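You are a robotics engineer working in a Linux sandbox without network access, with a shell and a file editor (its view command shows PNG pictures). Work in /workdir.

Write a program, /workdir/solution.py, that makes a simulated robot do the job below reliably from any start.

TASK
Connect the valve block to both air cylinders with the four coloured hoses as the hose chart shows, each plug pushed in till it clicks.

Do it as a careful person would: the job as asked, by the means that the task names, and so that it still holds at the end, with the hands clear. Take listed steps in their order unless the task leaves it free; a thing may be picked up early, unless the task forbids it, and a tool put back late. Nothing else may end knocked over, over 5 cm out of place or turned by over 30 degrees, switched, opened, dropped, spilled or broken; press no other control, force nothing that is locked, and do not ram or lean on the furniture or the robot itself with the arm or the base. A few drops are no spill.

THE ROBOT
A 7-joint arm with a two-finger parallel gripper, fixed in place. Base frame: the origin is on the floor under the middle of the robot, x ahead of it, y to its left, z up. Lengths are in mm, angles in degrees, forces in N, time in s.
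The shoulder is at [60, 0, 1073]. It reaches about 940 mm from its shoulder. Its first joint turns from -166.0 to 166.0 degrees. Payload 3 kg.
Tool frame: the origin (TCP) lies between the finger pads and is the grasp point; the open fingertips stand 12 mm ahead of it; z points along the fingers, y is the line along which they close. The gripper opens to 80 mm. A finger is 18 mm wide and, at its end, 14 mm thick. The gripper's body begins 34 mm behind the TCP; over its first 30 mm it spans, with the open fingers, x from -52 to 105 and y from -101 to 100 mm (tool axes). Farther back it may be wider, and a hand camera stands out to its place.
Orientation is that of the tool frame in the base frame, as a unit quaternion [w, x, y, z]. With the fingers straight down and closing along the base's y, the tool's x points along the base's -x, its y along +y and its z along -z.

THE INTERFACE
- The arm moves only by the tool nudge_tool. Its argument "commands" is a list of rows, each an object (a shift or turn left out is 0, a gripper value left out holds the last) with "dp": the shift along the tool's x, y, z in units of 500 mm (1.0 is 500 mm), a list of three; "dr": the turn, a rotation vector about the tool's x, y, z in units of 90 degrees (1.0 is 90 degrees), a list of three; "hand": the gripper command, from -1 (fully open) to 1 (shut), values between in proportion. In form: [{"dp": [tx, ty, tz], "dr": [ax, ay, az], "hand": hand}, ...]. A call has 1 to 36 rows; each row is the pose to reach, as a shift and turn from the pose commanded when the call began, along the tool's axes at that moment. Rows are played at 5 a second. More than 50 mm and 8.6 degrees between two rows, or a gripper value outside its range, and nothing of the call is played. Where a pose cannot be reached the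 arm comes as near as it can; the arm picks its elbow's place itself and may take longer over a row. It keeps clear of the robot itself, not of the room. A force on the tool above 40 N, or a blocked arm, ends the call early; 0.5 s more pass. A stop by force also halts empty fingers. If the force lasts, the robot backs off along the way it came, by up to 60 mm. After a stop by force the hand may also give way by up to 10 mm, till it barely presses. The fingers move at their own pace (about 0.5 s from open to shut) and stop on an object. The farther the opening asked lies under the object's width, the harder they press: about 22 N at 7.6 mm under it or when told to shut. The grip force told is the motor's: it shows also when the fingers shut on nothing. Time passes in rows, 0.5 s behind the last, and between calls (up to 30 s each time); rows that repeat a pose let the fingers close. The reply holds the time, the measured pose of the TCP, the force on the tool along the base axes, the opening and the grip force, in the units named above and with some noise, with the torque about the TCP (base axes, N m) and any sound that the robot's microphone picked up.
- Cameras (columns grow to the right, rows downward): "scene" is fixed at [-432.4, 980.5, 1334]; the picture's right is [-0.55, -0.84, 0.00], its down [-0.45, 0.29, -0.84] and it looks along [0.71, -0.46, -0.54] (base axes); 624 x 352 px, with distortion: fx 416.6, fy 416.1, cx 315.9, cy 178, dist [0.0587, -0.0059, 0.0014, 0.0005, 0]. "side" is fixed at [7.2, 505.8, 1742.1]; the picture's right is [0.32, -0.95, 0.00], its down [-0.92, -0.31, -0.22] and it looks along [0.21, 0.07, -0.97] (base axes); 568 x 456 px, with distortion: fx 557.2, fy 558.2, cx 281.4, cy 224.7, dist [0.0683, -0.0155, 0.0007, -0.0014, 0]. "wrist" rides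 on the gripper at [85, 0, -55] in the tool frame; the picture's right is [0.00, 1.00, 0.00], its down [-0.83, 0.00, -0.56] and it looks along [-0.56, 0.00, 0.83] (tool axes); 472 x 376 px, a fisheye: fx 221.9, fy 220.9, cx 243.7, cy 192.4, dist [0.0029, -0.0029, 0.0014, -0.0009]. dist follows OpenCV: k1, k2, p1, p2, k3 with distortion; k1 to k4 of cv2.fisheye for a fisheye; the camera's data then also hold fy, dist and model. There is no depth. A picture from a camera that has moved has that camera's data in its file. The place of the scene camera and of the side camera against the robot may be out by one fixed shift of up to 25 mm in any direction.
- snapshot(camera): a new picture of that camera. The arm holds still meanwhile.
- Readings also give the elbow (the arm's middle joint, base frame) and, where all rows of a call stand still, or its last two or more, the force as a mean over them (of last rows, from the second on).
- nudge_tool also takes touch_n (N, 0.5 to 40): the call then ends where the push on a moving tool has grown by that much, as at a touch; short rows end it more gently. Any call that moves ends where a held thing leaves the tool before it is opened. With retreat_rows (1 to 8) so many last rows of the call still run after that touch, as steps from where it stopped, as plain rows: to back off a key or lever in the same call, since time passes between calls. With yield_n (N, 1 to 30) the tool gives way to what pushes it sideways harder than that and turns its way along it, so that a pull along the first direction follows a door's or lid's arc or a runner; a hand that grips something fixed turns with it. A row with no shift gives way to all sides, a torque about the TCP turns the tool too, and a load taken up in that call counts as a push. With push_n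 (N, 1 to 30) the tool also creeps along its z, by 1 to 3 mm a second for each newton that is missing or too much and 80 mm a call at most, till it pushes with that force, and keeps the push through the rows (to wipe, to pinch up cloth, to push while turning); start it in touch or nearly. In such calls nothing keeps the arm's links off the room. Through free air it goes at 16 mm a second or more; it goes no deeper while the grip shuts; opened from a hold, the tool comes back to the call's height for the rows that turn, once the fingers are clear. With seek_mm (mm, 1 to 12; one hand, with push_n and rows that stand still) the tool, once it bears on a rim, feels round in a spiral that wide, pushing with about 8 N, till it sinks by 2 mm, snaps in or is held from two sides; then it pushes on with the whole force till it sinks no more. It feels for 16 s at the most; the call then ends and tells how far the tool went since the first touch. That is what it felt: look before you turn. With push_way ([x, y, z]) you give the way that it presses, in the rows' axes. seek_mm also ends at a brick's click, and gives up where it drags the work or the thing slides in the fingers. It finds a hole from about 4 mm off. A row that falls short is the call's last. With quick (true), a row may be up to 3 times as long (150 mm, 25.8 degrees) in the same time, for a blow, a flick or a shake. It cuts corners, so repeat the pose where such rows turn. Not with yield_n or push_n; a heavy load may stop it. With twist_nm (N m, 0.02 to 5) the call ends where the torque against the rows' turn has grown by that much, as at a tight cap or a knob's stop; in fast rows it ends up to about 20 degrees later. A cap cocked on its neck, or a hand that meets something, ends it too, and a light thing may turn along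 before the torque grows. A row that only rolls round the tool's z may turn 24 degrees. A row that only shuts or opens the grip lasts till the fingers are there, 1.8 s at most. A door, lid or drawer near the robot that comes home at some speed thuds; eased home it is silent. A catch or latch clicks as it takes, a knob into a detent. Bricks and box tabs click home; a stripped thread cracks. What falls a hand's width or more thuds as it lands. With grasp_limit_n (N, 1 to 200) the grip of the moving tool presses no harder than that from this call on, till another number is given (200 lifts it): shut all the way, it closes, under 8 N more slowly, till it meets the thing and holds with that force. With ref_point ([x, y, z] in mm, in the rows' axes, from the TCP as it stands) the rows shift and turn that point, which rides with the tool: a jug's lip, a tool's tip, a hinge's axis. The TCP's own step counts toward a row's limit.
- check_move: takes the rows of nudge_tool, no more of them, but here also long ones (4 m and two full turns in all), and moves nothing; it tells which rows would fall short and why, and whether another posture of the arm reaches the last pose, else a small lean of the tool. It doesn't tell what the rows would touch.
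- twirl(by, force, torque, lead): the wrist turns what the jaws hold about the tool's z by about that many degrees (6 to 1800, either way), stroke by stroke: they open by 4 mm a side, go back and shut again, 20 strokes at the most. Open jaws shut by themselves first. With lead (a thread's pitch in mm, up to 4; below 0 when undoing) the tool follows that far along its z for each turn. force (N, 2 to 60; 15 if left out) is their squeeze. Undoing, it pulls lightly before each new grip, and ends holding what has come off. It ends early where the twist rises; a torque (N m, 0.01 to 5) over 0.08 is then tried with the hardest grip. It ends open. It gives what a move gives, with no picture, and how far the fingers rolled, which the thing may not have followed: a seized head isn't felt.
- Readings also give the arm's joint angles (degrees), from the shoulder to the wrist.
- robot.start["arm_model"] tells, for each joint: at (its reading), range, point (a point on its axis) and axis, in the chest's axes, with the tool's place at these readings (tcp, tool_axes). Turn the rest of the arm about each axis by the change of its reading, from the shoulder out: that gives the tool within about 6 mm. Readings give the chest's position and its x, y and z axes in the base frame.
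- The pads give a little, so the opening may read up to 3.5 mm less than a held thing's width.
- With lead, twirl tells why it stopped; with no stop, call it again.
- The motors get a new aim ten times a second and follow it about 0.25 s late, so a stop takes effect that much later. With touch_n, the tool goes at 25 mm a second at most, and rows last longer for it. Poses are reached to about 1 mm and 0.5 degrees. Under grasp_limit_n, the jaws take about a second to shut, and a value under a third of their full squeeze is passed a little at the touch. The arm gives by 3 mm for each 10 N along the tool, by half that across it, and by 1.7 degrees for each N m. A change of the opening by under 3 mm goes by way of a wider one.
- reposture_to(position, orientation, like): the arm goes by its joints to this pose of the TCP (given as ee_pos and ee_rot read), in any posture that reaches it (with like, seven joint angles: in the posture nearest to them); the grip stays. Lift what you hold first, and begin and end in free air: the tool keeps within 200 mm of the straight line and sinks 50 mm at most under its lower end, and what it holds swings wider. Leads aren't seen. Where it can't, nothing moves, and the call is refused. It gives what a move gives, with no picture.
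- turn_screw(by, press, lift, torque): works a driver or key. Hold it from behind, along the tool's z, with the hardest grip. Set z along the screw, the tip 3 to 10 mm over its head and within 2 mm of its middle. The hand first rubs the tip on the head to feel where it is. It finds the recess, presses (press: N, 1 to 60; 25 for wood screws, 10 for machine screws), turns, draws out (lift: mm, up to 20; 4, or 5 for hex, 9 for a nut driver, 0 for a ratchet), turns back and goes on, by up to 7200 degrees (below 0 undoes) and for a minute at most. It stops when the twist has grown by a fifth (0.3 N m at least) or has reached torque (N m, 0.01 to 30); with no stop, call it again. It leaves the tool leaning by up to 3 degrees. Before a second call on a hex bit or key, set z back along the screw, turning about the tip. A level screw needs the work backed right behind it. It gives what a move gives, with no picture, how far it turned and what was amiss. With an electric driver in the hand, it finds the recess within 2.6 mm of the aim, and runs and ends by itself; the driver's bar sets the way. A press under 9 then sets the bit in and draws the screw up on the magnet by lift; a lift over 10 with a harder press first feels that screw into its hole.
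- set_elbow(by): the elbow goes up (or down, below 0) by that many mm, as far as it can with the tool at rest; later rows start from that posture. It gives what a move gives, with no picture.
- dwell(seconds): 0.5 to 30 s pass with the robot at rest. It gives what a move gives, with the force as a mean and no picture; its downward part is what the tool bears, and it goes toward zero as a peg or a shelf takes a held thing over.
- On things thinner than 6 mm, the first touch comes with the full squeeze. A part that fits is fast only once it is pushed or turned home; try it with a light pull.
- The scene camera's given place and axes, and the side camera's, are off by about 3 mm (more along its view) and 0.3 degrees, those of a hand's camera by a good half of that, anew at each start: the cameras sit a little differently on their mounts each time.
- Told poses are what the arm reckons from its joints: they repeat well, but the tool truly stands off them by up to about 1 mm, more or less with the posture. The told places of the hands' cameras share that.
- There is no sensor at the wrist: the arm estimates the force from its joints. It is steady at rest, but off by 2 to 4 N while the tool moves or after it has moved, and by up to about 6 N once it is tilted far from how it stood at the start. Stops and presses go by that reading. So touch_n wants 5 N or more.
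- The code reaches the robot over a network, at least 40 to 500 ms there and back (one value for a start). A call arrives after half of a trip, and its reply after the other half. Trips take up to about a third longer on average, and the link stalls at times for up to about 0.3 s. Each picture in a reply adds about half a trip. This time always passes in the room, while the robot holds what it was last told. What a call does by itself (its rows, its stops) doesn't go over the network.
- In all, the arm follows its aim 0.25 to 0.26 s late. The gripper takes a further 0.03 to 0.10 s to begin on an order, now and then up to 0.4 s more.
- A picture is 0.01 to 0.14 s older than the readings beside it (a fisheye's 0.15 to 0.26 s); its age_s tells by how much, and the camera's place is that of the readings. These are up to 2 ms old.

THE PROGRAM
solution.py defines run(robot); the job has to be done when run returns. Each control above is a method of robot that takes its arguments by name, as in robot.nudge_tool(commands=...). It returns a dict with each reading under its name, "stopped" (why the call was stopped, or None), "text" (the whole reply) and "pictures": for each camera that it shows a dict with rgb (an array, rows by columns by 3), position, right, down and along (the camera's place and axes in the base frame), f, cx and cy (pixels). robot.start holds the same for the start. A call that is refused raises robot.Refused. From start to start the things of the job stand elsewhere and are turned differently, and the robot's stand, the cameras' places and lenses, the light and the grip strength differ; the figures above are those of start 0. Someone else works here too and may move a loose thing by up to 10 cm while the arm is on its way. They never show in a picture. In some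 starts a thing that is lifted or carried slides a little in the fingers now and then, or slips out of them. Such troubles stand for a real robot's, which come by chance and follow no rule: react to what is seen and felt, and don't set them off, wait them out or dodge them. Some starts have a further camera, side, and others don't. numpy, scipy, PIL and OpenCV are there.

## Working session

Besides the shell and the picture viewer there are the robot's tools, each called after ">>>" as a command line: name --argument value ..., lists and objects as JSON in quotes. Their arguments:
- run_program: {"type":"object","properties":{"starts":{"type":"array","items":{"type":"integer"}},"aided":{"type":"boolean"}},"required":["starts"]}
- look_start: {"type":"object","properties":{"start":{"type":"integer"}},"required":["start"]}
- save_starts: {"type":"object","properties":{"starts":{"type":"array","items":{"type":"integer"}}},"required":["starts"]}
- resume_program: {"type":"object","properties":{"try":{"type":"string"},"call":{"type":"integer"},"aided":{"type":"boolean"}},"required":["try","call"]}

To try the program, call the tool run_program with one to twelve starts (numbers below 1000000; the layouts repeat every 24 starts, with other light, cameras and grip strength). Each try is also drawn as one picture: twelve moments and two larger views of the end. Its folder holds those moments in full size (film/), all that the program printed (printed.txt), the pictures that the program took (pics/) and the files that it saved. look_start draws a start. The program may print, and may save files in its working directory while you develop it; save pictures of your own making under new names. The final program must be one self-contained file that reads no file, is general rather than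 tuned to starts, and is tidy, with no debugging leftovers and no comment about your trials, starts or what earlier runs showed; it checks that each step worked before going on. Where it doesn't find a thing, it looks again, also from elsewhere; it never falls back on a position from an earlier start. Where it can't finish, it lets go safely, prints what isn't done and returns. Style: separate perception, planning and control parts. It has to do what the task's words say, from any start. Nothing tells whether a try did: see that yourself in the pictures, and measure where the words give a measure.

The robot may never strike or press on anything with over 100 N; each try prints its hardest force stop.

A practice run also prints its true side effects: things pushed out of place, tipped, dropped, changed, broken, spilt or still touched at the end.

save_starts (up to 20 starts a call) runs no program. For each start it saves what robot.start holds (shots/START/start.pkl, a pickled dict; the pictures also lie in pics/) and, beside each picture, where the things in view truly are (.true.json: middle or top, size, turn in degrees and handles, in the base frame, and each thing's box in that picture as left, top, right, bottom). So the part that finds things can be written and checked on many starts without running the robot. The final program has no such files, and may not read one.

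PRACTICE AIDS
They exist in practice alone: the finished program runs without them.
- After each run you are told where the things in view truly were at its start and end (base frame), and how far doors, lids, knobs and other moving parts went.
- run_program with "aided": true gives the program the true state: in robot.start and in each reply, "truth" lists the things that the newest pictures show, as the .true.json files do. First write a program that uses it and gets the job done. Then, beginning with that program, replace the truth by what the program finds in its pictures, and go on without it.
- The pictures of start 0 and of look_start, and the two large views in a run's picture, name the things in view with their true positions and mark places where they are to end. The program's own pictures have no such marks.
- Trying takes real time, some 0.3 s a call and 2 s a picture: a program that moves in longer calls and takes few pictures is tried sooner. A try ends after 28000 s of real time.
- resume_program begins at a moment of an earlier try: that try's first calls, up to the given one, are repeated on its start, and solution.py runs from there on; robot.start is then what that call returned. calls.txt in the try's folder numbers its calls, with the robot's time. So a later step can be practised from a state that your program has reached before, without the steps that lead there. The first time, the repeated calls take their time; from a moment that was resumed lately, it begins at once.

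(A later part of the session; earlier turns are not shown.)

>>> run_program --starts '[1004,2007,3001,4003,5006,6023,7012,8010,9011,10008,20024,30010]'

```text
start 1004: the program ran to its end; ended at 511 s after 305 calls; force stops 0; side effects: none; picture: runs/040_start1004/film.png
truly, at the start (base frame, mm): red air hose middle [197.0, 478.0, 745.0]; red plug middle [209.0, 600.0, 746.0], turned -19.0 degrees; red plug middle [283.0, 568.0, 746.0], turned -29.0 degrees; green air hose middle [197.0, 484.0, 744.0]; green plug middle [254.0, 591.0, 746.0], turned -47.0 degrees; green plug middle [318.0, 525.0, 746.0], turned -53.0 degrees; blue air hose middle [311.0, 373.0, 744.0]; blue plug middle [349.0, 484.0, 746.0], turned -45.0 degrees; blue plug middle [428.0, 434.0, 746.0], turned -48.0 degrees; yellow air hose middle [318.0, 368.0, 745.0]; yellow plug middle [389.0, 463.0, 746.0], turned -60.0 degrees; yellow plug middle [443.0, 395.0, 746.0], turned -59.0 degrees; hose chart middle [508.0, 752.0, 873.0], turned -56.0 degrees
truly, at the end (base frame, mm): red air hose middle [383.0, 396.0, 757.0]; red plug middle [385.0, 542.0, 776.0], turned -45.0 degrees; red plug middle [531.0, 397.0, 776.0], turned -45.0 degrees; green air hose middle [360.0, 406.0, 759.0]; green plug middle [412.0, 516.0, 776.0], turned -45.0 degrees; green plug middle [474.0, 453.0, 776.0], turned -45.0 degrees; blue air hose middle [224.0, 543.0, 758.0]; blue plug middle [269.0, 658.0, 776.0], turned -46.0 degrees; blue plug middle [332.0, 596.0, 776.0], turned -45.0 degrees; yellow air hose middle [210.0, 569.0, 757.0]; yellow plug middle [213.0, 715.0, 776.0], turned -45.0 degrees; yellow plug middle [358.0, 569.0, 776.0], turned -45.0 degrees; hose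 chart middle [508.0, 752.0, 873.0], turned -56.0 degrees
All four hoses are connected.

start 2007: the program ran to its end; ended at 438 s after 266 calls; force stops 0; side effects: none; picture: runs/040_start2007/film.png
truly, at the start (base frame, mm): red air hose middle [143.0, 587.0, 743.0]; red plug middle [149.0, 712.0, 746.0], turned -24.0 degrees; red plug middle [226.0, 678.0, 747.0], turned -22.0 degrees; green air hose middle [158.0, 571.0, 745.0]; green plug middle [271.0, 637.0, 746.0], turned -75.0 degrees; green plug middle [276.0, 525.0, 746.0], turned -92.0 degrees; blue air hose middle [345.0, 437.0, 743.0]; blue plug middle [371.0, 558.0, 746.0], turned -32.0 degrees; blue plug middle [442.0, 514.0, 746.0], turned -32.0 degrees; yellow air hose middle [338.0, 330.0, 744.0]; yellow plug middle [433.0, 409.0, 746.0], turned -65.0 degrees; yellow plug middle [460.0, 332.0, 746.0], turned -71.0 degrees
truly, at the end (base frame, mm): red air hose middle [418.0, 431.0, 758.0]; red plug middle [421.0, 578.0, 776.0], turned -45.0 degrees; red plug middle [566.0, 432.0, 776.0], turned -45.0 degrees; green air hose middle [405.0, 447.0, 762.0]; green plug middle [510.0, 489.0, 776.0], turned -45.0 degrees; green plug middle [448.0, 551.0, 776.0], turned -45.0 degrees; blue air hose middle [255.0, 581.0, 759.0]; blue plug middle [305.0, 694.0, 776.0], turned -45.0 degrees; blue plug middle [367.0, 631.0, 776.0], turned -45.0 degrees; yellow air hose middle [246.0, 603.0, 757.0]; yellow plug middle [248.0, 750.0, 776.0], turned -45.0 degrees; yellow plug middle [394.0, 605.0, 776.0], turned -46.0 degrees; hose chart middle [531.0, 806.0, 873.0], turned -61.0 degrees
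All four hoses are connected.

start 3001: the program ran to its end; ended at 705 s after 445 calls; force stops 0; side effects: none; picture: runs/040_start3001/film.png
truly, at the start (base frame, mm): red air hose middle [1.0, 557.0, 743.0]; red plug middle [22.0, 678.0, 746.0], turned -30.0 degrees; red plug middle [96.0, 637.0, 746.0], turned -30.0 degrees; green air hose middle [100.0, 467.0, 744.0]; green plug middle [196.0, 543.0, 746.0], turned -70.0 degrees; green plug middle [224.0, 466.0, 746.0], turned -72.0 degrees; blue air hose middle [157.0, 513.0, 743.0]; blue plug middle [205.0, 625.0, 746.0], turned -48.0 degrees; blue plug middle [269.0, 570.0, 746.0], turned -42.0 degrees; yellow air hose middle [219.0, 291.0, 743.0]; yellow plug middle [290.0, 392.0, 746.0], turned -55.0 degrees; yellow plug middle [338.0, 323.0, 746.0], turned -55.0 degrees; teal work shirt middle [572.0, 111.0, 749.0], its own corners (two of the hem, then the upper outer ends) [[507.0, 317.0, 742.0], [498.0, 305.0, 752.0], [682.0, 275.0, 745.0], [703.0, 277.0, 749.0]], the middle of its top edge [361.0, 115.0, 761.0], 31% lying open
truly, at the end (base frame, mm): red air hose middle [276.0, 435.0, 766.0]; red plug middle [279.0, 578.0, 776.0], turned -44.0 degrees; red plug middle [424.0, 432.0, 776.0], turned -47.0 degrees; green air hose middle [248.0, 449.0, 761.0]; green plug middle [306.0, 551.0, 776.0], turned -45.0 degrees; green plug middle [368.0, 489.0, 776.0], turned -45.0 degrees; blue air hose middle [103.0, 600.0, 760.0]; blue plug middle [163.0, 694.0, 776.0], turned -45.0 degrees; blue plug middle [225.0, 632.0, 776.0], turned -45.0 degrees; yellow air hose middle [105.0, 604.0, 759.0]; yellow plug middle [106.0, 750.0, 777.0], turned -44.0 degrees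; yellow plug middle [252.0, 605.0, 776.0], turned -45.0 degrees; hose chart middle [364.0, 806.0, 873.0], turned -36.0 degrees
Trying again: the plug slid in the fingers.
All four hoses are connected.

start 4003: the program ran to its end; ended at 524 s after 275 calls; force stops 0; side effects: none; picture: runs/040_start4003/film.png
truly, at the start (base frame, mm): red air hose middle [-33.0, 699.0, 743.0]; red plug middle [59.0, 781.0, 746.0], turned -68.0 degrees; red plug middle [90.0, 703.0, 746.0], turned -68.0 degrees; green air hose middle [133.0, 603.0, 743.0]; green plug middle [176.0, 719.0, 746.0], turned -40.0 degrees; green plug middle [240.0, 665.0, 746.0], turned -40.0 degrees; blue air hose middle [150.0, 497.0, 743.0]; blue plug middle [246.0, 575.0, 746.0], turned -71.0 degrees; blue plug middle [274.0, 496.0, 746.0], turned -71.0 degrees; yellow air hose middle [359.0, 326.0, 743.0]; yellow plug middle [383.0, 448.0, 746.0], turned -31.0 degrees; yellow plug middle [455.0, 404.0, 746.0], turned -31.0 degrees; worn collet middle [-106.0, 785.0, 759.0], turned -45.0 degrees
truly, at the end (base frame, mm): red air hose middle [312.0, 466.0, 758.0]; red plug middle [314.0, 613.0, 776.0], turned -45.0 degrees; red plug middle [460.0, 468.0, 776.0], turned -45.0 degrees; green air hose middle [291.0, 475.0, 759.0]; green plug middle [341.0, 586.0, 776.0], turned -45.0 degrees; green plug middle [403.0, 524.0, 776.0], turned -45.0 degrees; blue air hose middle [150.0, 615.0, 759.0]; blue plug middle [198.0, 729.0, 776.0], turned -46.0 degrees; blue plug middle [261.0, 667.0, 776.0], turned -45.0 degrees; yellow air hose middle [139.0, 639.0, 758.0]; yellow plug middle [142.0, 786.0, 776.0], turned -45.0 degrees; yellow plug middle [287.0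, 640.0, 776.0], turned -45.0 degrees
All four hoses are connected.

start 5006: the program ran to its end; ended at 427 s after 265 calls; force stops 0; side effects: none; picture: runs/040_start5006/film.png
truly, at the start (base frame, mm): red air hose middle [19.0, 740.0, 743.0]; red plug middle [126.0, 803.0, 746.0], turned -79.0 degrees; red plug middle [141.0, 720.0, 746.0], turned -79.0 degrees; green air hose middle [247.0, 381.0, 744.0]; green plug middle [245.0, 502.0, 746.0], turned -16.0 degrees; green plug middle [317.0, 482.0, 746.0], turned -19.0 degrees; blue air hose middle [298.0, 435.0, 743.0]; blue plug middle [356.0, 544.0, 746.0], turned -47.0 degrees; blue plug middle [412.0, 482.0, 746.0], turned -47.0 degrees; yellow air hose middle [318.0, 305.0, 743.0]; yellow plug middle [279.0, 428.0, 747.0], turned -1.0 degrees; yellow plug middle [366.0, 414.0, 747.0], turned -3.0 degrees; teal work shirt middle [643.0, 111.0, 749.0], its own corners (two of the hem, then the upper outer ends) [[578.0, 317.0, 742.0], [569.0, 305.0, 752.0], [753.0, 274.0, 745.0], [774.0, 277.0, 749.0]], the middle of its top edge [432.0, 115.0, 761.0], 31% lying open
truly, at the end (base frame, mm): red air hose middle [347.0, 431.0, 758.0]; red plug middle [350.0, 578.0, 776.0], turned -45.0 degrees; red plug middle [496.0, 432.0, 776.0], turned -45.0 degrees; green air hose middle [329.0, 437.0, 760.0]; green plug middle [377.0, 551.0, 777.0], turned -45.0 degrees; green plug middle [439.0, 488.0, 776.0], turned -45.0 degrees; blue air hose middle [185.0, 580.0, 759.0]; blue plug middle [234.0, 694.0, 776.0], turned -45.0 degrees; blue plug middle [296.0, 631.0, 776.0], turned -45.0 degrees; yellow air hose middle [175.0, 603.0, 758.0]; yellow plug middle [177.0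, 750.0, 776.0], turned -45.0 degrees; yellow plug middle [323.0, 605.0, 776.0], turned -45.0 degrees
All four hoses are connected.

start 6023: the program ran to its end; ended at 475 s after 283 calls; force stops 0; side effects: none; picture: runs/040_start6023/film.png
truly, at the start (base frame, mm): red air hose middle [52.0, 652.0, 743.0]; red plug middle [155.0, 721.0, 746.0], turned -76.0 degrees; red plug middle [175.0, 639.0, 746.0], turned -76.0 degrees; green air hose middle [158.0, 493.0, 743.0]; green plug middle [231.0, 593.0, 746.0], turned -56.0 degrees; green plug middle [278.0, 523.0, 746.0], turned -56.0 degrees; blue air hose middle [257.0, 427.0, 743.0]; blue plug middle [350.0, 508.0, 746.0], turned -69.0 degrees; blue plug middle [381.0, 429.0, 746.0], turned -69.0 degrees; yellow air hose middle [357.0, 258.0, 743.0]; yellow plug middle [412.0, 369.0, 746.0], turned -46.0 degrees; yellow plug middle [470.0, 308.0, 746.0], turned -46.0 degrees; hose chart middle [589.0, 659.0, 873.0], turned -50.0 degrees
truly, at the end (base frame, mm): red air hose middle [384.0, 395.0, 756.0]; red plug middle [385.0, 542.0, 776.0], turned -45.0 degrees; red plug middle [531.0, 397.0, 776.0], turned -45.0 degrees; green air hose middle [362.0, 404.0, 759.0]; green plug middle [412.0, 515.0, 776.0], turned -45.0 degrees; green plug middle [474.0, 453.0, 776.0], turned -45.0 degrees; blue air hose middle [221.0, 545.0, 759.0]; blue plug middle [269.0, 658.0, 776.0], turned -45.0 degrees; blue plug middle [332.0, 596.0, 777.0], turned -45.0 degrees; yellow air hose middle [211.0, 567.0, 758.0]; yellow plug middle [213.0, 715.0, 776.0], turned -45.0 degrees; yellow plug middle [358.0, 569.0, 776.0], turned -45.0 degrees; hose chart middle [589.0, 659.0,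 873.0], turned -50.0 degrees
All four hoses are connected.

start 7012: the program ran to its end; ended at 526 s after 314 calls; force stops 0; side effects: none; picture: runs/040_start7012/film.png
truly, at the start (base frame, mm): red air hose middle [130.0, 579.0, 742.0]; red plug middle [201.0, 683.0, 746.0], turned -52.0 degrees; red plug middle [250.0, 609.0, 746.0], turned -54.0 degrees; green air hose middle [233.0, 570.0, 744.0]; green plug middle [292.0, 677.0, 746.0], turned -49.0 degrees; green plug middle [348.0, 616.0, 746.0], turned -49.0 degrees; blue air hose middle [338.0, 535.0, 743.0]; blue plug middle [424.0, 624.0, 746.0], turned -64.0 degrees; blue plug middle [460.0, 548.0, 746.0], turned -64.0 degrees; yellow air hose middle [301.0, 464.0, 744.0]; yellow plug middle [393.0, 549.0, 746.0], turned -64.0 degrees; yellow plug middle [423.0, 471.0, 746.0], turned -67.0 degrees
truly, at the end (base frame, mm): red air hose middle [419.0, 501.0, 757.0]; red plug middle [421.0, 648.0, 776.0], turned -45.0 degrees; red plug middle [566.0, 503.0, 776.0], turned -45.0 degrees; green air hose middle [397.0, 511.0, 761.0]; green plug middle [510.0, 559.0, 776.0], turned 135.0 degrees; green plug middle [448.0, 621.0, 776.0], turned 135.0 degrees; blue air hose middle [268.0, 654.0, 762.0]; blue plug middle [305.0, 764.0, 776.0], turned 134.0 degrees; blue plug middle [367.0, 702.0, 776.0], turned 135.0 degrees; yellow air hose middle [245.0, 674.0, 757.0]; yellow plug middle [248.0, 821.0, 776.0], turned -45.0 degrees; yellow plug middle [394.0, 675.0, 776.0], turned -45.0 degrees
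All four hoses are connected.

start 8010: the program ran to its end; ended at 665 s after 355 calls; force stops 0; side effects: none; picture: runs/040_start8010/film.png
truly, at the start (base frame, mm): red air hose middle [106.0, 537.0, 743.0]; red plug middle [160.0, 648.0, 746.0], turned -46.0 degrees; red plug middle [218.0, 588.0, 746.0], turned -46.0 degrees; green air hose middle [148.0, 434.0, 745.0]; green plug middle [143.0, 550.0, 747.0], turned -16.0 degrees; green plug middle [218.0, 540.0, 746.0], turned -23.0 degrees; blue air hose middle [183.0, 407.0, 743.0]; blue plug middle [289.0, 478.0, 746.0], turned -77.0 degrees; blue plug middle [302.0, 391.0, 746.0], turned -71.0 degrees; yellow air hose middle [310.0, 295.0, 743.0]; yellow plug middle [376.0, 400.0, 746.0], turned -52.0 degrees; yellow plug middle [428.0, 333.0, 746.0], turned -52.0 degrees; teal work shirt middle [608.0, 75.0, 749.0], its own corners (two of the hem, then the upper outer ends) [[543.0, 282.0, 742.0], [533.0, 270.0, 752.0], [718.0, 239.0, 745.0], [739.0, 242.0, 749.0]], the middle of its top edge [397.0, 80.0, 761.0], 31% lying open
truly, at the end (base frame, mm): red air hose middle [311.0, 396.0, 758.0]; red plug middle [314.0, 542.0, 776.0], turned -45.0 degrees; red plug middle [460.0, 397.0, 776.0], turned -45.0 degrees; green air hose middle [292.0, 405.0, 759.0]; green plug middle [341.0, 516.0, 776.0], turned -45.0 degrees; green plug middle [403.0, 453.0, 776.0], turned -45.0 degrees; blue air hose middle [142.0, 554.0, 760.0]; blue plug middle [198.0, 658.0, 776.0], turned -46.0 degrees; blue plug middle [261.0, 596.0, 776.0], turned -45.0 degrees; yellow air hose middle [140.0, 567.0, 758.0]; yellow plug middle [142.0, 715.0, 776.0], turned -45.0 degrees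; yellow plug middle [287.0, 569.0, 776.0], turned -45.0 degrees
All four hoses are connected.

start 9011: the program ran to its end; ended at 480 s after 286 calls; force stops 0; side effects: none; picture: runs/040_start9011/film.png
truly, at the start (base frame, mm): red air hose middle [430.0, 560.0, 743.0]; red plug middle [553.0, 550.0, 746.0], turned -115.0 degrees; red plug middle [518.0, 473.0, 746.0], turned -115.0 degrees; green air hose middle [409.0, 299.0, 743.0]; green plug middle [503.0, 382.0, 746.0], turned -66.0 degrees; green plug middle [530.0, 305.0, 747.0], turned -68.0 degrees; blue air hose middle [475.0, 297.0, 747.0]; blue plug middle [560.0, 259.0, 748.0], turned 78.0 degrees; blue plug middle [515.0, 178.0, 747.0], turned 8.0 degrees; yellow air hose middle [463.0, 162.0, 743.0]; yellow plug middle [582.0, 166.0, 746.0], turned -115.0 degrees; yellow plug middle [562.0, 82.0, 746.0], turned -110.0 degrees; teal work shirt middle [483.0, -276.0, 749.0], its own corners (two of the hem, then the upper outer ends) [[583.0, -84.0, 742.0], [568.0, -86.0, 752.0], [677.0, -239.0, 745.0], [693.0, -251.0, 749.0]], the middle of its top edge [337.0, -124.0, 761.0], 31% lying open
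truly, at the end (base frame, mm): red air hose middle [500.0, 158.0, 758.0]; red plug middle [606.0, 261.0, 776.0], turned -90.0 degrees; red plug middle [606.0, 55.0, 776.0], turned -90.0 degrees; green air hose middle [492.0, 182.0, 759.0]; green plug middle [606.0, 223.0, 776.0], turned -90.0 degrees; green plug middle [606.0, 135.0, 776.0], turned -90.0 degrees; blue air hose middle [491.0, 378.0, 759.0]; blue plug middle [606.0, 425.0, 776.0], turned -90.0 degrees; blue plug middle [606.0, 337.0, 776.0], turned -90.0 degrees; yellow air hose middle [501.0, 402.0, 757.0]; yellow plug middle [606.0, 505.0, 776.0], turned -90.0 degrees; yellow plug middle [606.0, 299.0, 776.0], turned -90.0 degrees
All four hoses are connected.

start 10008: the program ran to its end; ended at 460 s after 265 calls; force stops 0; side effects: none; picture: runs/040_start10008/film.png
truly, at the start (base frame, mm): red air hose middle [-13.0, 614.0, 743.0]; red plug middle [-8.0, 738.0, 746.0], turned -22.0 degrees; red plug middle [70.0, 706.0, 746.0], turned -22.0 degrees; green air hose middle [110.0, 623.0, 743.0]; green plug middle [190.0, 716.0, 746.0], turned -60.0 degrees; green plug middle [232.0, 644.0, 746.0], turned -59.0 degrees; blue air hose middle [89.0, 520.0, 744.0]; blue plug middle [135.0, 643.0, 746.0], turned -37.0 degrees; blue plug middle [207.0, 561.0, 746.0], turned -50.0 degrees; yellow air hose middle [246.0, 464.0, 743.0]; yellow plug middle [325.0, 559.0, 746.0], turned -60.0 degrees; yellow plug middle [367.0, 487.0, 746.0], turned -60.0 degrees
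truly, at the end (base frame, mm): red air hose middle [277.0, 501.0, 758.0]; red plug middle [279.0, 649.0, 776.0], turned -45.0 degrees; red plug middle [425.0, 503.0, 776.0], turned -45.0 degrees; green air hose middle [255.0, 511.0, 759.0]; green plug middle [306.0, 622.0, 776.0], turned -45.0 degrees; green plug middle [368.0, 559.0, 776.0], turned -45.0 degrees; blue air hose middle [116.0, 650.0, 758.0]; blue plug middle [163.0, 765.0, 776.0], turned -45.0 degrees; blue plug middle [225.0, 702.0, 776.0], turned -45.0 degrees; yellow air hose middle [104.0, 674.0, 757.0]; yellow plug middle [106.0, 821.0, 776.0], turned -45.0 degrees; yellow plug middle [252.0, 675.0, 776.0], turned -45.0 degrees; hose chart middle [351.0, 880.0, 873.0], turned -47.0 degrees
All four hoses are connected.

start 20024: the program ran to its end; ended at 507 s after 313 calls; force stops 0; side effects: none; picture: runs/040_start20024/film.png
truly, at the start (base frame, mm): red air hose middle [22.0, 620.0, 743.0]; red plug middle [93.0, 721.0, 746.0], turned -55.0 degrees; red plug middle [141.0, 652.0, 746.0], turned -55.0 degrees; green air hose middle [211.0, 407.0, 744.0]; green plug middle [261.0, 520.0, 746.0], turned -44.0 degrees; green plug middle [321.0, 462.0, 746.0], turned -44.0 degrees; blue air hose middle [286.0, 426.0, 743.0]; blue plug middle [343.0, 536.0, 746.0], turned -47.0 degrees; blue plug middle [400.0, 475.0, 746.0], turned -47.0 degrees; yellow air hose middle [355.0, 265.0, 743.0]; yellow plug middle [383.0, 385.0, 746.0], turned -33.0 degrees; yellow plug middle [454.0, 339.0, 746.0], turned -33.0 degrees
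truly, at the end (base frame, mm): red air hose middle [351.0, 427.0, 759.0]; red plug middle [350.0, 578.0, 776.0], turned -45.0 degrees; red plug middle [495.0, 432.0, 776.0], turned -45.0 degrees; green air hose middle [349.0, 429.0, 759.0]; green plug middle [377.0, 551.0, 776.0], turned -45.0 degrees; green plug middle [439.0, 489.0, 776.0], turned -46.0 degrees; blue air hose middle [187.0, 579.0, 759.0]; blue plug middle [234.0, 694.0, 776.0], turned -45.0 degrees; blue plug middle [296.0, 632.0, 776.0], turned -45.0 degrees; yellow air hose middle [174.0, 604.0, 757.0]; yellow plug middle [177.0, 750.0, 776.0], turned -45.0 degrees; yellow plug middle [323.0, 605.0, 776.0], turned -45.0 degrees; hose chart middle [530.0, 675.0, 873.0], turned -46.0 degrees
All four hoses are connected.

start 30010: the program ran to its end; ended at 684 s after 362 calls; force stops 0; side effects: none; picture: runs/040_start30010/film.png
truly, at the start (base frame, mm): red air hose middle [111.0, 565.0, 741.0]; red plug middle [167.0, 676.0, 747.0], turned -47.0 degrees; red plug middle [226.0, 610.0, 746.0], turned -49.0 degrees; green air hose middle [194.0, 656.0, 743.0]; green plug middle [267.0, 755.0, 746.0], turned -56.0 degrees; green plug middle [315.0, 686.0, 746.0], turned -57.0 degrees; blue air hose middle [342.0, 488.0, 743.0]; blue plug middle [399.0, 597.0, 746.0], turned -47.0 degrees; blue plug middle [456.0, 536.0, 746.0], turned -47.0 degrees; yellow air hose middle [472.0, 342.0, 743.0]; yellow plug middle [498.0, 463.0, 746.0], turned -32.0 degrees; yellow plug middle [569.0, 418.0, 746.0], turned -32.0 degrees
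truly, at the end (base frame, mm): red air hose middle [418.0, 502.0, 757.0]; red plug middle [420.0, 649.0, 776.0], turned -45.0 degrees; red plug middle [566.0, 503.0, 776.0], turned -45.0 degrees; green air hose middle [397.0, 511.0, 758.0]; green plug middle [447.0, 622.0, 775.0], turned -45.0 degrees; green plug middle [509.0, 559.0, 776.0], turned -45.0 degrees; blue air hose middle [260.0, 648.0, 759.0]; blue plug middle [304.0, 764.0, 776.0], turned -45.0 degrees; blue plug middle [366.0, 702.0, 776.0], turned -45.0 degrees; yellow air hose middle [246.0, 674.0, 758.0]; yellow plug middle [248.0, 821.0, 776.0], turned -45.0 degrees; yellow plug middle [393.0, 676.0, 776.0], turned -45.0 degrees
All four hoses are connected.
```

```bash
cd /workdir; ls runs/040_start3001 runs/040_start3001/film | head -30; python3 - <<'P'
import glob,cv2,numpy as np
ims=[]
for s in (1004,2007,3001,4003,5006,6023,7012,8010,9011,10008,20024,30010):
    f=sorted(glob.glob(f'/workdir/runs/040_start{s}/pics/*wrist*.png'))
    im=cv2.imread(f[-3]); im=im[:250].copy(); cv2.putText(im,str(s),(5,240),0,.7,(255,255,255),2); ims.append(im)
cv2.imwrite('/workdir/v/a.png',np.vstack([np.hstack(ims[i:i+3]) for i in range(0,12,3)]))
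P
grep -il "thud\|pop" runs/040_start*/calls.txt; head -c 600 runs/040_start3001/calls.txt
```

```text
runs/040_start3001:
calls.txt
film
film.png
pics
printed.txt
solution.py

runs/040_start3001/film:
00_0s.png
01_26s.png
02_69s.png
03_96s.png
04_124s.png
05_179s.png
06_225s.png
07_313s.png
08_388s.png
09_483s.png
10_662s.png
11_705s.png
1 5.4 s reposture_to
2 6.7 s nudge_tool
3 7.2 s check_move
4 8.5 s nudge_tool
5 8.9 s snapshot
6 12.7 s check_move
7 15.3 s nudge_tool
8 15.8 s snapshot
9 16.4 s check_move
10 18.5 s nudge_tool
11 18.9 s snapshot
12 19.6 s check_move
13 21.8 s nudge_tool
14 22.2 s snapshot
15 26.3 s nudge_tool
16 29.9 s reposture_to
17 30.4 s snapshot
18 34.1 s nudge_tool
19 36.4 s nudge_tool
20 40.1 s nudge_tool
21 41.9 s nudge_tool
22 44.2 s nudge_tool
23 44.6 s snapshot
24 48.0 s check_move
25 51.3 s nudge_tool
26 52.8 s nudge_tool
27 53.2 s snapshot
28 54.9 s nudge_tool
29 56.4 s nudge_tool
30 59.1 s nudge
```

View /workdir/v/a.png

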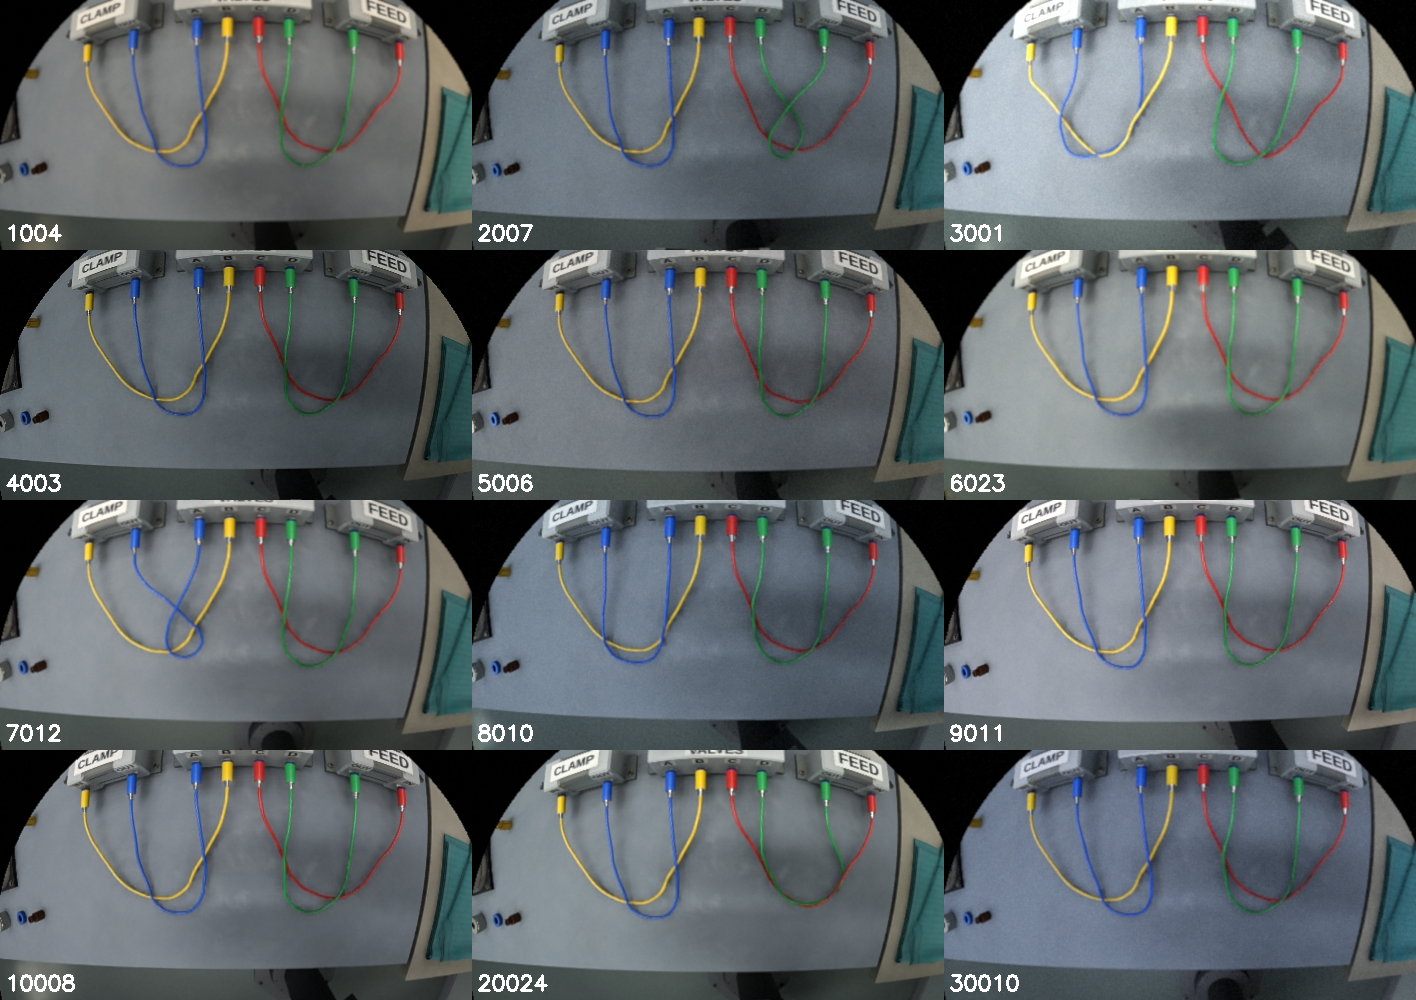

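View /workdir/runs/040_start3001/film.png

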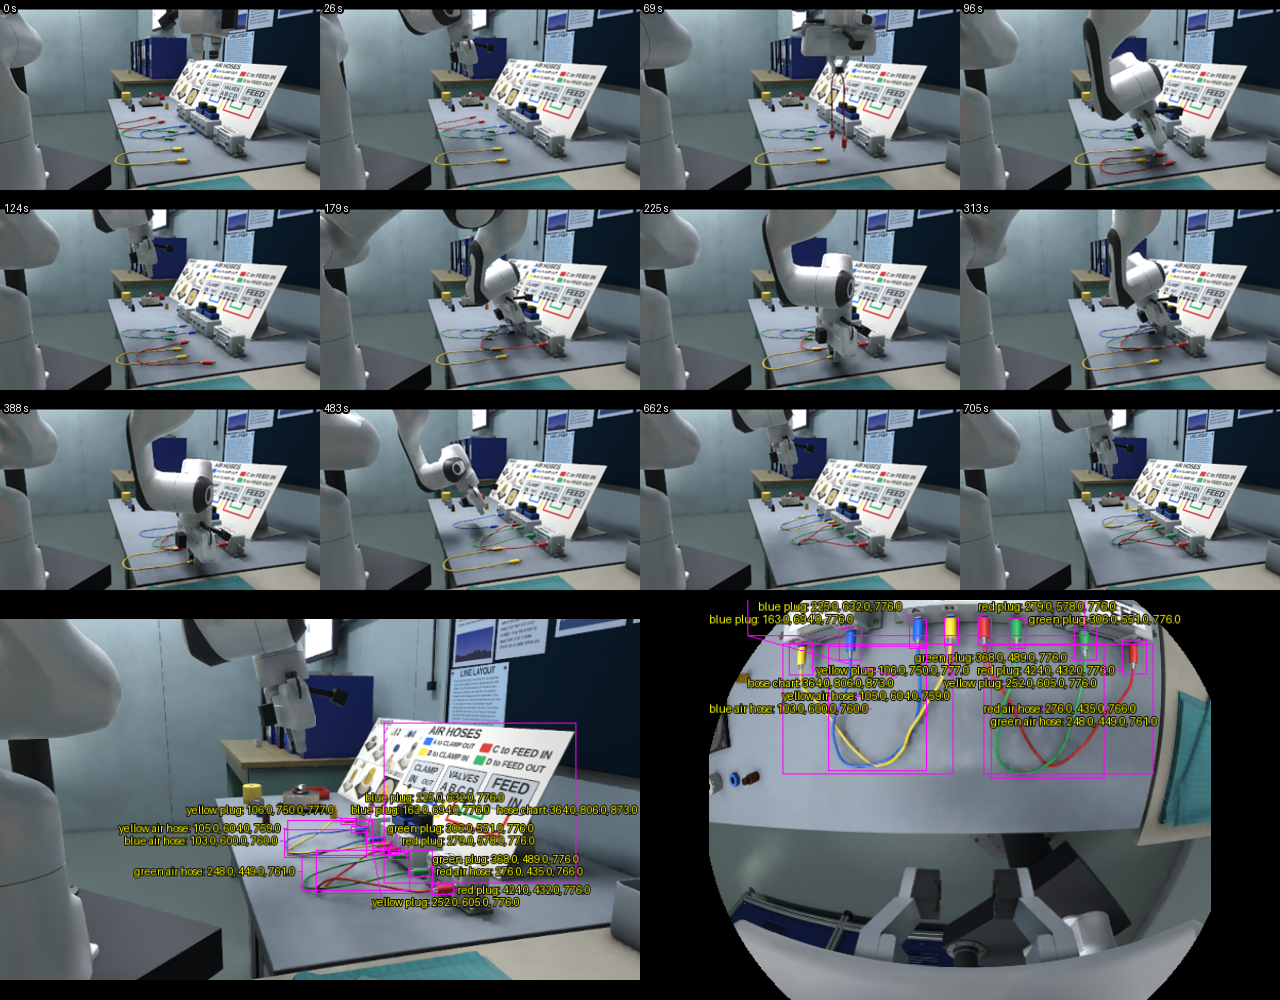

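>>> run_program --starts '[481,505,529,553,577,601,498,522,490,514]'

```text
start 481: the program ran to its end; ended at 597 s after 358 calls; force stops 0; side effects: none; picture: runs/041_start481/film.png
truly, at the start (base frame, mm): red air hose middle [1.0, 557.0, 743.0]; red plug middle [22.0, 678.0, 746.0], turned -30.0 degrees; red plug middle [96.0, 637.0, 746.0], turned -30.0 degrees; green air hose middle [100.0, 467.0, 744.0]; green plug middle [196.0, 543.0, 746.0], turned -70.0 degrees; green plug middle [224.0, 466.0, 746.0], turned -72.0 degrees; blue air hose middle [157.0, 513.0, 743.0]; blue plug middle [205.0, 625.0, 746.0], turned -48.0 degrees; blue plug middle [269.0, 570.0, 746.0], turned -42.0 degrees; yellow air hose middle [219.0, 291.0, 743.0]; yellow plug middle [290.0, 392.0, 746.0], turned -55.0 degrees; yellow plug middle [338.0, 323.0, 746.0], turned -55.0 degrees; worn collet middle [-142.0, 749.0, 759.0], turned -45.0 degrees; thrust ring middle [-198.0, 806.0, 746.0], turned -45.0 degrees
truly, at the end (base frame, mm): red air hose middle [277.0, 430.0, 758.0]; red plug middle [279.0, 578.0, 776.0], turned -45.0 degrees; red plug middle [425.0, 432.0, 776.0], turned -45.0 degrees; green air hose middle [254.0, 442.0, 759.0]; green plug middle [306.0, 551.0, 776.0], turned -45.0 degrees; green plug middle [368.0, 489.0, 776.0], turned -45.0 degrees; blue air hose middle [115.0, 580.0, 758.0]; blue plug middle [163.0, 694.0, 776.0], turned -45.0 degrees; blue plug middle [225.0, 632.0, 776.0], turned -45.0 degrees; yellow air hose middle [103.0, 605.0, 757.0]; yellow plug middle [106.0, 750.0, 776.0], turned -45.0 degrees; yellow plug middle [252.0, 605.0, 776.0], turned -45.0 degrees; hose chart middle [364.0,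 806.0, 873.0], turned -36.0 degrees
All four hoses are connected.

start 505: the program ran to its end; ended at 544 s after 328 calls; force stops 0; side effects: none; picture: runs/041_start505/film.png
truly, at the start (base frame, mm): red air hose middle [2.0, 557.0, 743.0]; red plug middle [23.0, 678.0, 746.0], turned -30.0 degrees; red plug middle [96.0, 637.0, 746.0], turned -30.0 degrees; green air hose middle [100.0, 467.0, 744.0]; green plug middle [196.0, 543.0, 746.0], turned -70.0 degrees; green plug middle [224.0, 465.0, 746.0], turned -72.0 degrees; blue air hose middle [158.0, 513.0, 743.0]; blue plug middle [205.0, 625.0, 746.0], turned -48.0 degrees; blue plug middle [269.0, 570.0, 746.0], turned -42.0 degrees; yellow air hose middle [219.0, 291.0, 743.0]; yellow plug middle [291.0, 392.0, 746.0], turned -55.0 degrees; yellow plug middle [338.0, 323.0, 746.0], turned -55.0 degrees; worn collet middle [-141.0, 750.0, 759.0], turned -45.0 degrees
truly, at the end (base frame, mm): red air hose middle [277.0, 431.0, 758.0]; red plug middle [279.0, 578.0, 776.0], turned -45.0 degrees; red plug middle [425.0, 432.0, 776.0], turned -45.0 degrees; green air hose middle [256.0, 440.0, 759.0]; green plug middle [306.0, 551.0, 776.0], turned -46.0 degrees; green plug middle [368.0, 489.0, 777.0], turned -45.0 degrees; blue air hose middle [115.0, 580.0, 759.0]; blue plug middle [163.0, 694.0, 776.0], turned -45.0 degrees; blue plug middle [225.0, 631.0, 776.0], turned -45.0 degrees; yellow air hose middle [104.0, 604.0, 758.0]; yellow plug middle [107.0, 750.0, 776.0], turned -45.0 degrees; yellow plug middle [252.0, 605.0, 776.0], turned -45.0 degrees; hose chart middle [364.0, 806.0, 873.0], turned -36.0 degrees
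Trying again: a move ended early (stopped in row 1: the arm was blocked (arm near the robot's body); the commanded pose is now the measured one).
All four hoses are connected.

start 529: the program ran to its end; ended at 437 s after 300 calls; force stops 1, the hardest at 40 N; side effects: none; picture: runs/041_start529/film.png
truly, at the start (base frame, mm): red air hose middle [2.0, 557.0, 743.0]; red plug middle [23.0, 678.0, 746.0], turned -30.0 degrees; red plug middle [96.0, 637.0, 746.0], turned -30.0 degrees; green air hose middle [100.0, 467.0, 744.0]; green plug middle [196.0, 543.0, 746.0], turned -70.0 degrees; green plug middle [224.0, 465.0, 746.0], turned -72.0 degrees; blue air hose middle [158.0, 513.0, 743.0]; blue plug middle [205.0, 625.0, 746.0], turned -48.0 degrees; blue plug middle [269.0, 570.0, 746.0], turned -42.0 degrees; yellow air hose middle [219.0, 291.0, 743.0]; yellow plug middle [291.0, 392.0, 746.0], turned -55.0 degrees; yellow plug middle [338.0, 323.0, 746.0], turned -55.0 degrees; hose chart middle [364.0, 806.0, 873.0], turned -36.0 degrees
truly, at the end (base frame, mm): red air hose middle [276.0, 432.0, 758.0]; red plug middle [279.0, 578.0, 776.0], turned -45.0 degrees; red plug middle [425.0, 432.0, 776.0], turned -46.0 degrees; green air hose middle [255.0, 440.0, 759.0]; green plug middle [306.0, 551.0, 776.0], turned -45.0 degrees; green plug middle [368.0, 488.0, 777.0], turned -45.0 degrees; blue air hose middle [115.0, 580.0, 758.0]; blue plug middle [163.0, 694.0, 776.0], turned -45.0 degrees; blue plug middle [226.0, 631.0, 776.0], turned -45.0 degrees; yellow air hose middle [106.0, 602.0, 758.0]; yellow plug middle [107.0, 750.0, 776.0], turned -45.0 degrees; yellow plug middle [252.0, 605.0, 776.0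], turned -45.0 degrees; hose chart middle [364.0, 806.0, 873.0], turned -36.0 degrees
Trying again: a move ended early (out of reach).
All four hoses are connected.

start 553: the program ran to its end; ended at 504 s after 314 calls; force stops 1, the hardest at 40 N; side effects: none; picture: runs/041_start553/film.png
truly, at the start (base frame, mm): red air hose middle [1.0, 557.0, 743.0]; red plug middle [22.0, 678.0, 746.0], turned -30.0 degrees; red plug middle [96.0, 637.0, 746.0], turned -30.0 degrees; green air hose middle [100.0, 467.0, 744.0]; green plug middle [196.0, 543.0, 746.0], turned -70.0 degrees; green plug middle [224.0, 466.0, 746.0], turned -72.0 degrees; blue air hose middle [157.0, 513.0, 743.0]; blue plug middle [205.0, 625.0, 746.0], turned -48.0 degrees; blue plug middle [269.0, 570.0, 746.0], turned -42.0 degrees; yellow air hose middle [219.0, 291.0, 743.0]; yellow plug middle [290.0, 392.0, 746.0], turned -55.0 degrees; yellow plug middle [338.0, 323.0, 746.0], turned -55.0 degrees; teal work shirt middle [572.0, 111.0, 749.0], its own corners (two of the hem, then the upper outer ends) [[507.0, 317.0, 742.0], [498.0, 305.0, 752.0], [682.0, 275.0, 745.0], [703.0, 277.0, 749.0]], the middle of its top edge [361.0, 115.0, 761.0], 31% lying open
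truly, at the end (base frame, mm): red air hose middle [277.0, 431.0, 758.0]; red plug middle [279.0, 578.0, 776.0], turned -45.0 degrees; red plug middle [425.0, 432.0, 776.0], turned -45.0 degrees; green air hose middle [254.0, 442.0, 759.0]; green plug middle [306.0, 551.0, 776.0], turned -45.0 degrees; green plug middle [368.0, 489.0, 776.0], turned -45.0 degrees; blue air hose middle [115.0, 580.0, 758.0]; blue plug middle [163.0, 694.0, 776.0], turned -46.0 degrees; blue plug middle [225.0, 632.0, 776.0], turned -45.0 degrees; yellow air hose middle [104.0, 604.0, 758.0]; yellow plug middle [106.0, 750.0, 776.0], turned -45.0 degrees; yellow plug middle [252.0, 605.0, 776.0], turned -45.0 degrees; hose chart middle [364.0, 806.0, 873.0], turned -36.0 degrees
All four hoses are connected.

start 577: the program ran to its end; ended at 826 s after 545 calls; force stops 0; side effects: none; picture: runs/041_start577/film.png
truly, at the start (base frame, mm): red air hose middle [2.0, 557.0, 743.0]; red plug middle [23.0, 678.0, 746.0], turned -30.0 degrees; red plug middle [96.0, 637.0, 746.0], turned -30.0 degrees; green air hose middle [100.0, 467.0, 744.0]; green plug middle [196.0, 543.0, 746.0], turned -70.0 degrees; green plug middle [224.0, 465.0, 746.0], turned -72.0 degrees; blue air hose middle [158.0, 513.0, 743.0]; blue plug middle [205.0, 625.0, 746.0], turned -48.0 degrees; blue plug middle [269.0, 570.0, 746.0], turned -42.0 degrees; yellow air hose middle [219.0, 291.0, 743.0]; yellow plug middle [291.0, 392.0, 746.0], turned -55.0 degrees; yellow plug middle [338.0, 323.0, 746.0], turned -55.0 degrees
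truly, at the end (base frame, mm): red air hose middle [276.0, 430.0, 761.0]; red plug middle [279.0, 578.0, 776.0], turned -45.0 degrees; red plug middle [425.0, 432.0, 776.0], turned -45.0 degrees; green air hose middle [256.0, 440.0, 756.0]; green plug middle [306.0, 551.0, 776.0], turned -45.0 degrees; green plug middle [368.0, 488.0, 775.0], turned -45.0 degrees; blue air hose middle [112.0, 584.0, 756.0]; blue plug middle [163.0, 694.0, 776.0], turned -46.0 degrees; blue plug middle [226.0, 631.0, 776.0], turned -45.0 degrees; yellow air hose middle [105.0, 602.0, 760.0]; yellow plug middle [107.0, 750.0, 776.0], turned -46.0 degrees; yellow plug middle [252.0, 605.0, 776.0], turned -45.0 degrees; hose chart middle [364.0, 806.0, 873.0], turned -36.0 degrees
Trying again: a move ended early (stopped in row 1: the arm was blocked (arm near the robot's body); the commanded pose is now the measured one).
Trying again: a move ended early (stopped in row 1: the arm was blocked (arm near the robot's body); the commanded pose is now the measured one).
All four hoses are connected.

start 601: the program ran to its end; ended at 649 s after 356 calls; force stops 0; side effects: none; picture: runs/041_start601/film.png
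truly, at the start (base frame, mm): red air hose middle [2.0, 557.0, 743.0]; red plug middle [23.0, 678.0, 746.0], turned -30.0 degrees; red plug middle [96.0, 637.0, 746.0], turned -30.0 degrees; green air hose middle [100.0, 467.0, 744.0]; green plug middle [196.0, 543.0, 746.0], turned -70.0 degrees; green plug middle [224.0, 465.0, 746.0], turned -72.0 degrees; blue air hose middle [158.0, 513.0, 743.0]; blue plug middle [205.0, 625.0, 746.0], turned -48.0 degrees; blue plug middle [269.0, 570.0, 746.0], turned -42.0 degrees; yellow air hose middle [219.0, 291.0, 743.0]; yellow plug middle [291.0, 392.0, 746.0], turned -55.0 degrees; yellow plug middle [338.0, 323.0, 746.0], turned -55.0 degrees; teal work shirt middle [572.0, 111.0, 749.0], its own corners (two of the hem, then the upper outer ends) [[507.0, 317.0, 742.0], [498.0, 305.0, 752.0], [682.0, 274.0, 745.0], [703.0, 277.0, 749.0]], the middle of its top edge [361.0, 115.0, 761.0], 31% lying open
truly, at the end (base frame, mm): red air hose middle [276.0, 431.0, 758.0]; red plug middle [279.0, 578.0, 776.0], turned -45.0 degrees; red plug middle [425.0, 432.0, 776.0], turned -45.0 degrees; green air hose middle [254.0, 442.0, 759.0]; green plug middle [306.0, 551.0, 776.0], turned -46.0 degrees; green plug middle [368.0, 489.0, 776.0], turned -45.0 degrees; blue air hose middle [116.0, 579.0, 759.0]; blue plug middle [163.0, 694.0, 776.0], turned -45.0 degrees; blue plug middle [225.0, 631.0, 777.0], turned -45.0 degrees; yellow air hose middle [103.0, 605.0, 757.0]; yellow plug middle [107.0, 750.0, 776.0], turned -45.0 degrees; yellow plug middle [252.0, 605.0, 776.0], turned -45.0 degrees; hose chart middle [364.0, 806.0, 873.0], turned -36.0 degrees
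All four hoses are connected.

start 498: the program ran to its end; ended at 565 s after 317 calls; force stops 0; side effects: none; picture: runs/041_start498/film.png
truly, at the start (base frame, mm): red air hose middle [106.0, 537.0, 743.0]; red plug middle [160.0, 648.0, 746.0], turned -46.0 degrees; red plug middle [219.0, 588.0, 746.0], turned -46.0 degrees; green air hose middle [148.0, 433.0, 745.0]; green plug middle [143.0, 550.0, 747.0], turned -16.0 degrees; green plug middle [218.0, 540.0, 746.0], turned -23.0 degrees; blue air hose middle [183.0, 407.0, 743.0]; blue plug middle [289.0, 478.0, 746.0], turned -77.0 degrees; blue plug middle [302.0, 391.0, 746.0], turned -71.0 degrees; yellow air hose middle [311.0, 295.0, 743.0]; yellow plug middle [376.0, 399.0, 746.0], turned -52.0 degrees; yellow plug middle [428.0, 333.0, 746.0], turned -52.0 degrees
truly, at the end (base frame, mm): red air hose middle [313.0, 395.0, 758.0]; red plug middle [315.0, 542.0, 776.0], turned -45.0 degrees; red plug middle [460.0, 397.0, 776.0], turned -45.0 degrees; green air hose middle [288.0, 408.0, 759.0]; green plug middle [342.0, 515.0, 776.0], turned -45.0 degrees; green plug middle [404.0, 453.0, 776.0], turned -45.0 degrees; blue air hose middle [142.0, 555.0, 759.0]; blue plug middle [199.0, 658.0, 776.0], turned -45.0 degrees; blue plug middle [261.0, 596.0, 776.0], turned -45.0 degrees; yellow air hose middle [139.0, 568.0, 758.0]; yellow plug middle [142.0, 715.0, 776.0], turned -45.0 degrees; yellow plug middle [288.0, 569.0, 776.0], turned -45.0 degrees
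Trying again: a move ended early (stopped in row 1: the arm was blocked (arm near the robot's body); the commanded pose is now the measured one).
All four hoses are connected.

start 522: the program ran to its end; ended at 749 s after 349 calls; force stops 0; side effects: none; picture: runs/041_start522/film.png
truly, at the start (base frame, mm): red air hose middle [106.0, 537.0, 743.0]; red plug middle [160.0, 648.0, 746.0], turned -46.0 degrees; red plug middle [218.0, 588.0, 746.0], turned -46.0 degrees; green air hose middle [148.0, 434.0, 745.0]; green plug middle [143.0, 550.0, 747.0], turned -16.0 degrees; green plug middle [218.0, 540.0, 746.0], turned -23.0 degrees; blue air hose middle [183.0, 407.0, 743.0]; blue plug middle [289.0, 478.0, 746.0], turned -77.0 degrees; blue plug middle [302.0, 391.0, 746.0], turned -71.0 degrees; yellow air hose middle [310.0, 295.0, 743.0]; yellow plug middle [376.0, 400.0, 746.0], turned -52.0 degrees; yellow plug middle [428.0, 333.0, 746.0], turned -52.0 degrees
truly, at the end (base frame, mm): red air hose middle [313.0, 395.0, 758.0]; red plug middle [314.0, 542.0, 776.0], turned -45.0 degrees; red plug middle [460.0, 397.0, 776.0], turned -45.0 degrees; green air hose middle [290.0, 406.0, 758.0]; green plug middle [341.0, 516.0, 776.0], turned -45.0 degrees; green plug middle [404.0, 453.0, 776.0], turned -45.0 degrees; blue air hose middle [141.0, 555.0, 759.0]; blue plug middle [198.0, 658.0, 776.0], turned -45.0 degrees; blue plug middle [261.0, 596.0, 776.0], turned -45.0 degrees; yellow air hose middle [140.0, 567.0, 758.0]; yellow plug middle [142.0, 715.0, 776.0], turned -45.0 degrees; yellow plug middle [288.0, 569.0, 776.0], turned -45.0 degrees
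All four hoses are connected.

start 490: the program ran to its end; ended at 670 s after 349 calls; force stops 0; side effects: none; picture: runs/041_start490/film.png
truly, at the start (base frame, mm): red air hose middle [111.0, 565.0, 741.0]; red plug middle [167.0, 676.0, 747.0], turned -47.0 degrees; red plug middle [226.0, 610.0, 746.0], turned -49.0 degrees; green air hose middle [194.0, 656.0, 743.0]; green plug middle [267.0, 755.0, 746.0], turned -56.0 degrees; green plug middle [315.0, 686.0, 746.0], turned -57.0 degrees; blue air hose middle [342.0, 488.0, 743.0]; blue plug middle [399.0, 597.0, 746.0], turned -47.0 degrees; blue plug middle [456.0, 536.0, 746.0], turned -47.0 degrees; yellow air hose middle [472.0, 342.0, 743.0]; yellow plug middle [498.0, 463.0, 746.0], turned -32.0 degrees; yellow plug middle [569.0, 418.0, 746.0], turned -32.0 degrees
truly, at the end (base frame, mm): red air hose middle [418.0, 501.0, 758.0]; red plug middle [420.0, 649.0, 776.0], turned -45.0 degrees; red plug middle [566.0, 503.0, 776.0], turned -45.0 degrees; green air hose middle [397.0, 510.0, 759.0]; green plug middle [447.0, 622.0, 776.0], turned -45.0 degrees; green plug middle [510.0, 560.0, 776.0], turned -45.0 degrees; blue air hose middle [256.0, 650.0, 760.0]; blue plug middle [304.0, 764.0, 777.0], turned -45.0 degrees; blue plug middle [367.0, 702.0, 776.0], turned -45.0 degrees; yellow air hose middle [253.0, 688.0, 760.0]; yellow plug middle [393.0, 675.0, 776.0], turned -46.0 degrees; yellow plug middle [248.0, 821.0, 776.0], turned -44.0 degrees
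All four hoses are connected.

start 514: the program ran to its end; ended at 582 s after 305 calls; force stops 0; side effects: none; picture: runs/041_start514/film.png
truly, at the start (base frame, mm): red air hose middle [111.0, 565.0, 741.0]; red plug middle [167.0, 676.0, 747.0], turned -47.0 degrees; red plug middle [227.0, 610.0, 746.0], turned -49.0 degrees; green air hose middle [195.0, 656.0, 743.0]; green plug middle [268.0, 755.0, 746.0], turned -56.0 degrees; green plug middle [315.0, 686.0, 746.0], turned -57.0 degrees; blue air hose middle [343.0, 487.0, 743.0]; blue plug middle [399.0, 597.0, 746.0], turned -47.0 degrees; blue plug middle [456.0, 536.0, 746.0], turned -47.0 degrees; yellow air hose middle [472.0, 342.0, 743.0]; yellow plug middle [498.0, 463.0, 746.0], turned -32.0 degrees; yellow plug middle [570.0, 418.0, 746.0], turned -32.0 degrees; worn collet middle [0.0, 820.0, 759.0], turned -45.0 degrees
truly, at the end (base frame, mm): red air hose middle [417.0, 504.0, 757.0]; red plug middle [421.0, 648.0, 776.0], turned -45.0 degrees; red plug middle [566.0, 503.0, 776.0], turned -46.0 degrees; green air hose middle [395.0, 512.0, 759.0]; green plug middle [448.0, 622.0, 776.0], turned -45.0 degrees; green plug middle [510.0, 559.0, 776.0], turned -45.0 degrees; blue air hose middle [254.0, 653.0, 759.0]; blue plug middle [305.0, 764.0, 776.0], turned -45.0 degrees; blue plug middle [367.0, 702.0, 776.0], turned -45.0 degrees; yellow air hose middle [246.0, 674.0, 758.0]; yellow plug middle [248.0, 821.0, 776.0], turned -45.0 degrees; yellow plug middle [394.0, 675.0, 776.0], turned -45.0 degrees
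All four hoses are connected.
```

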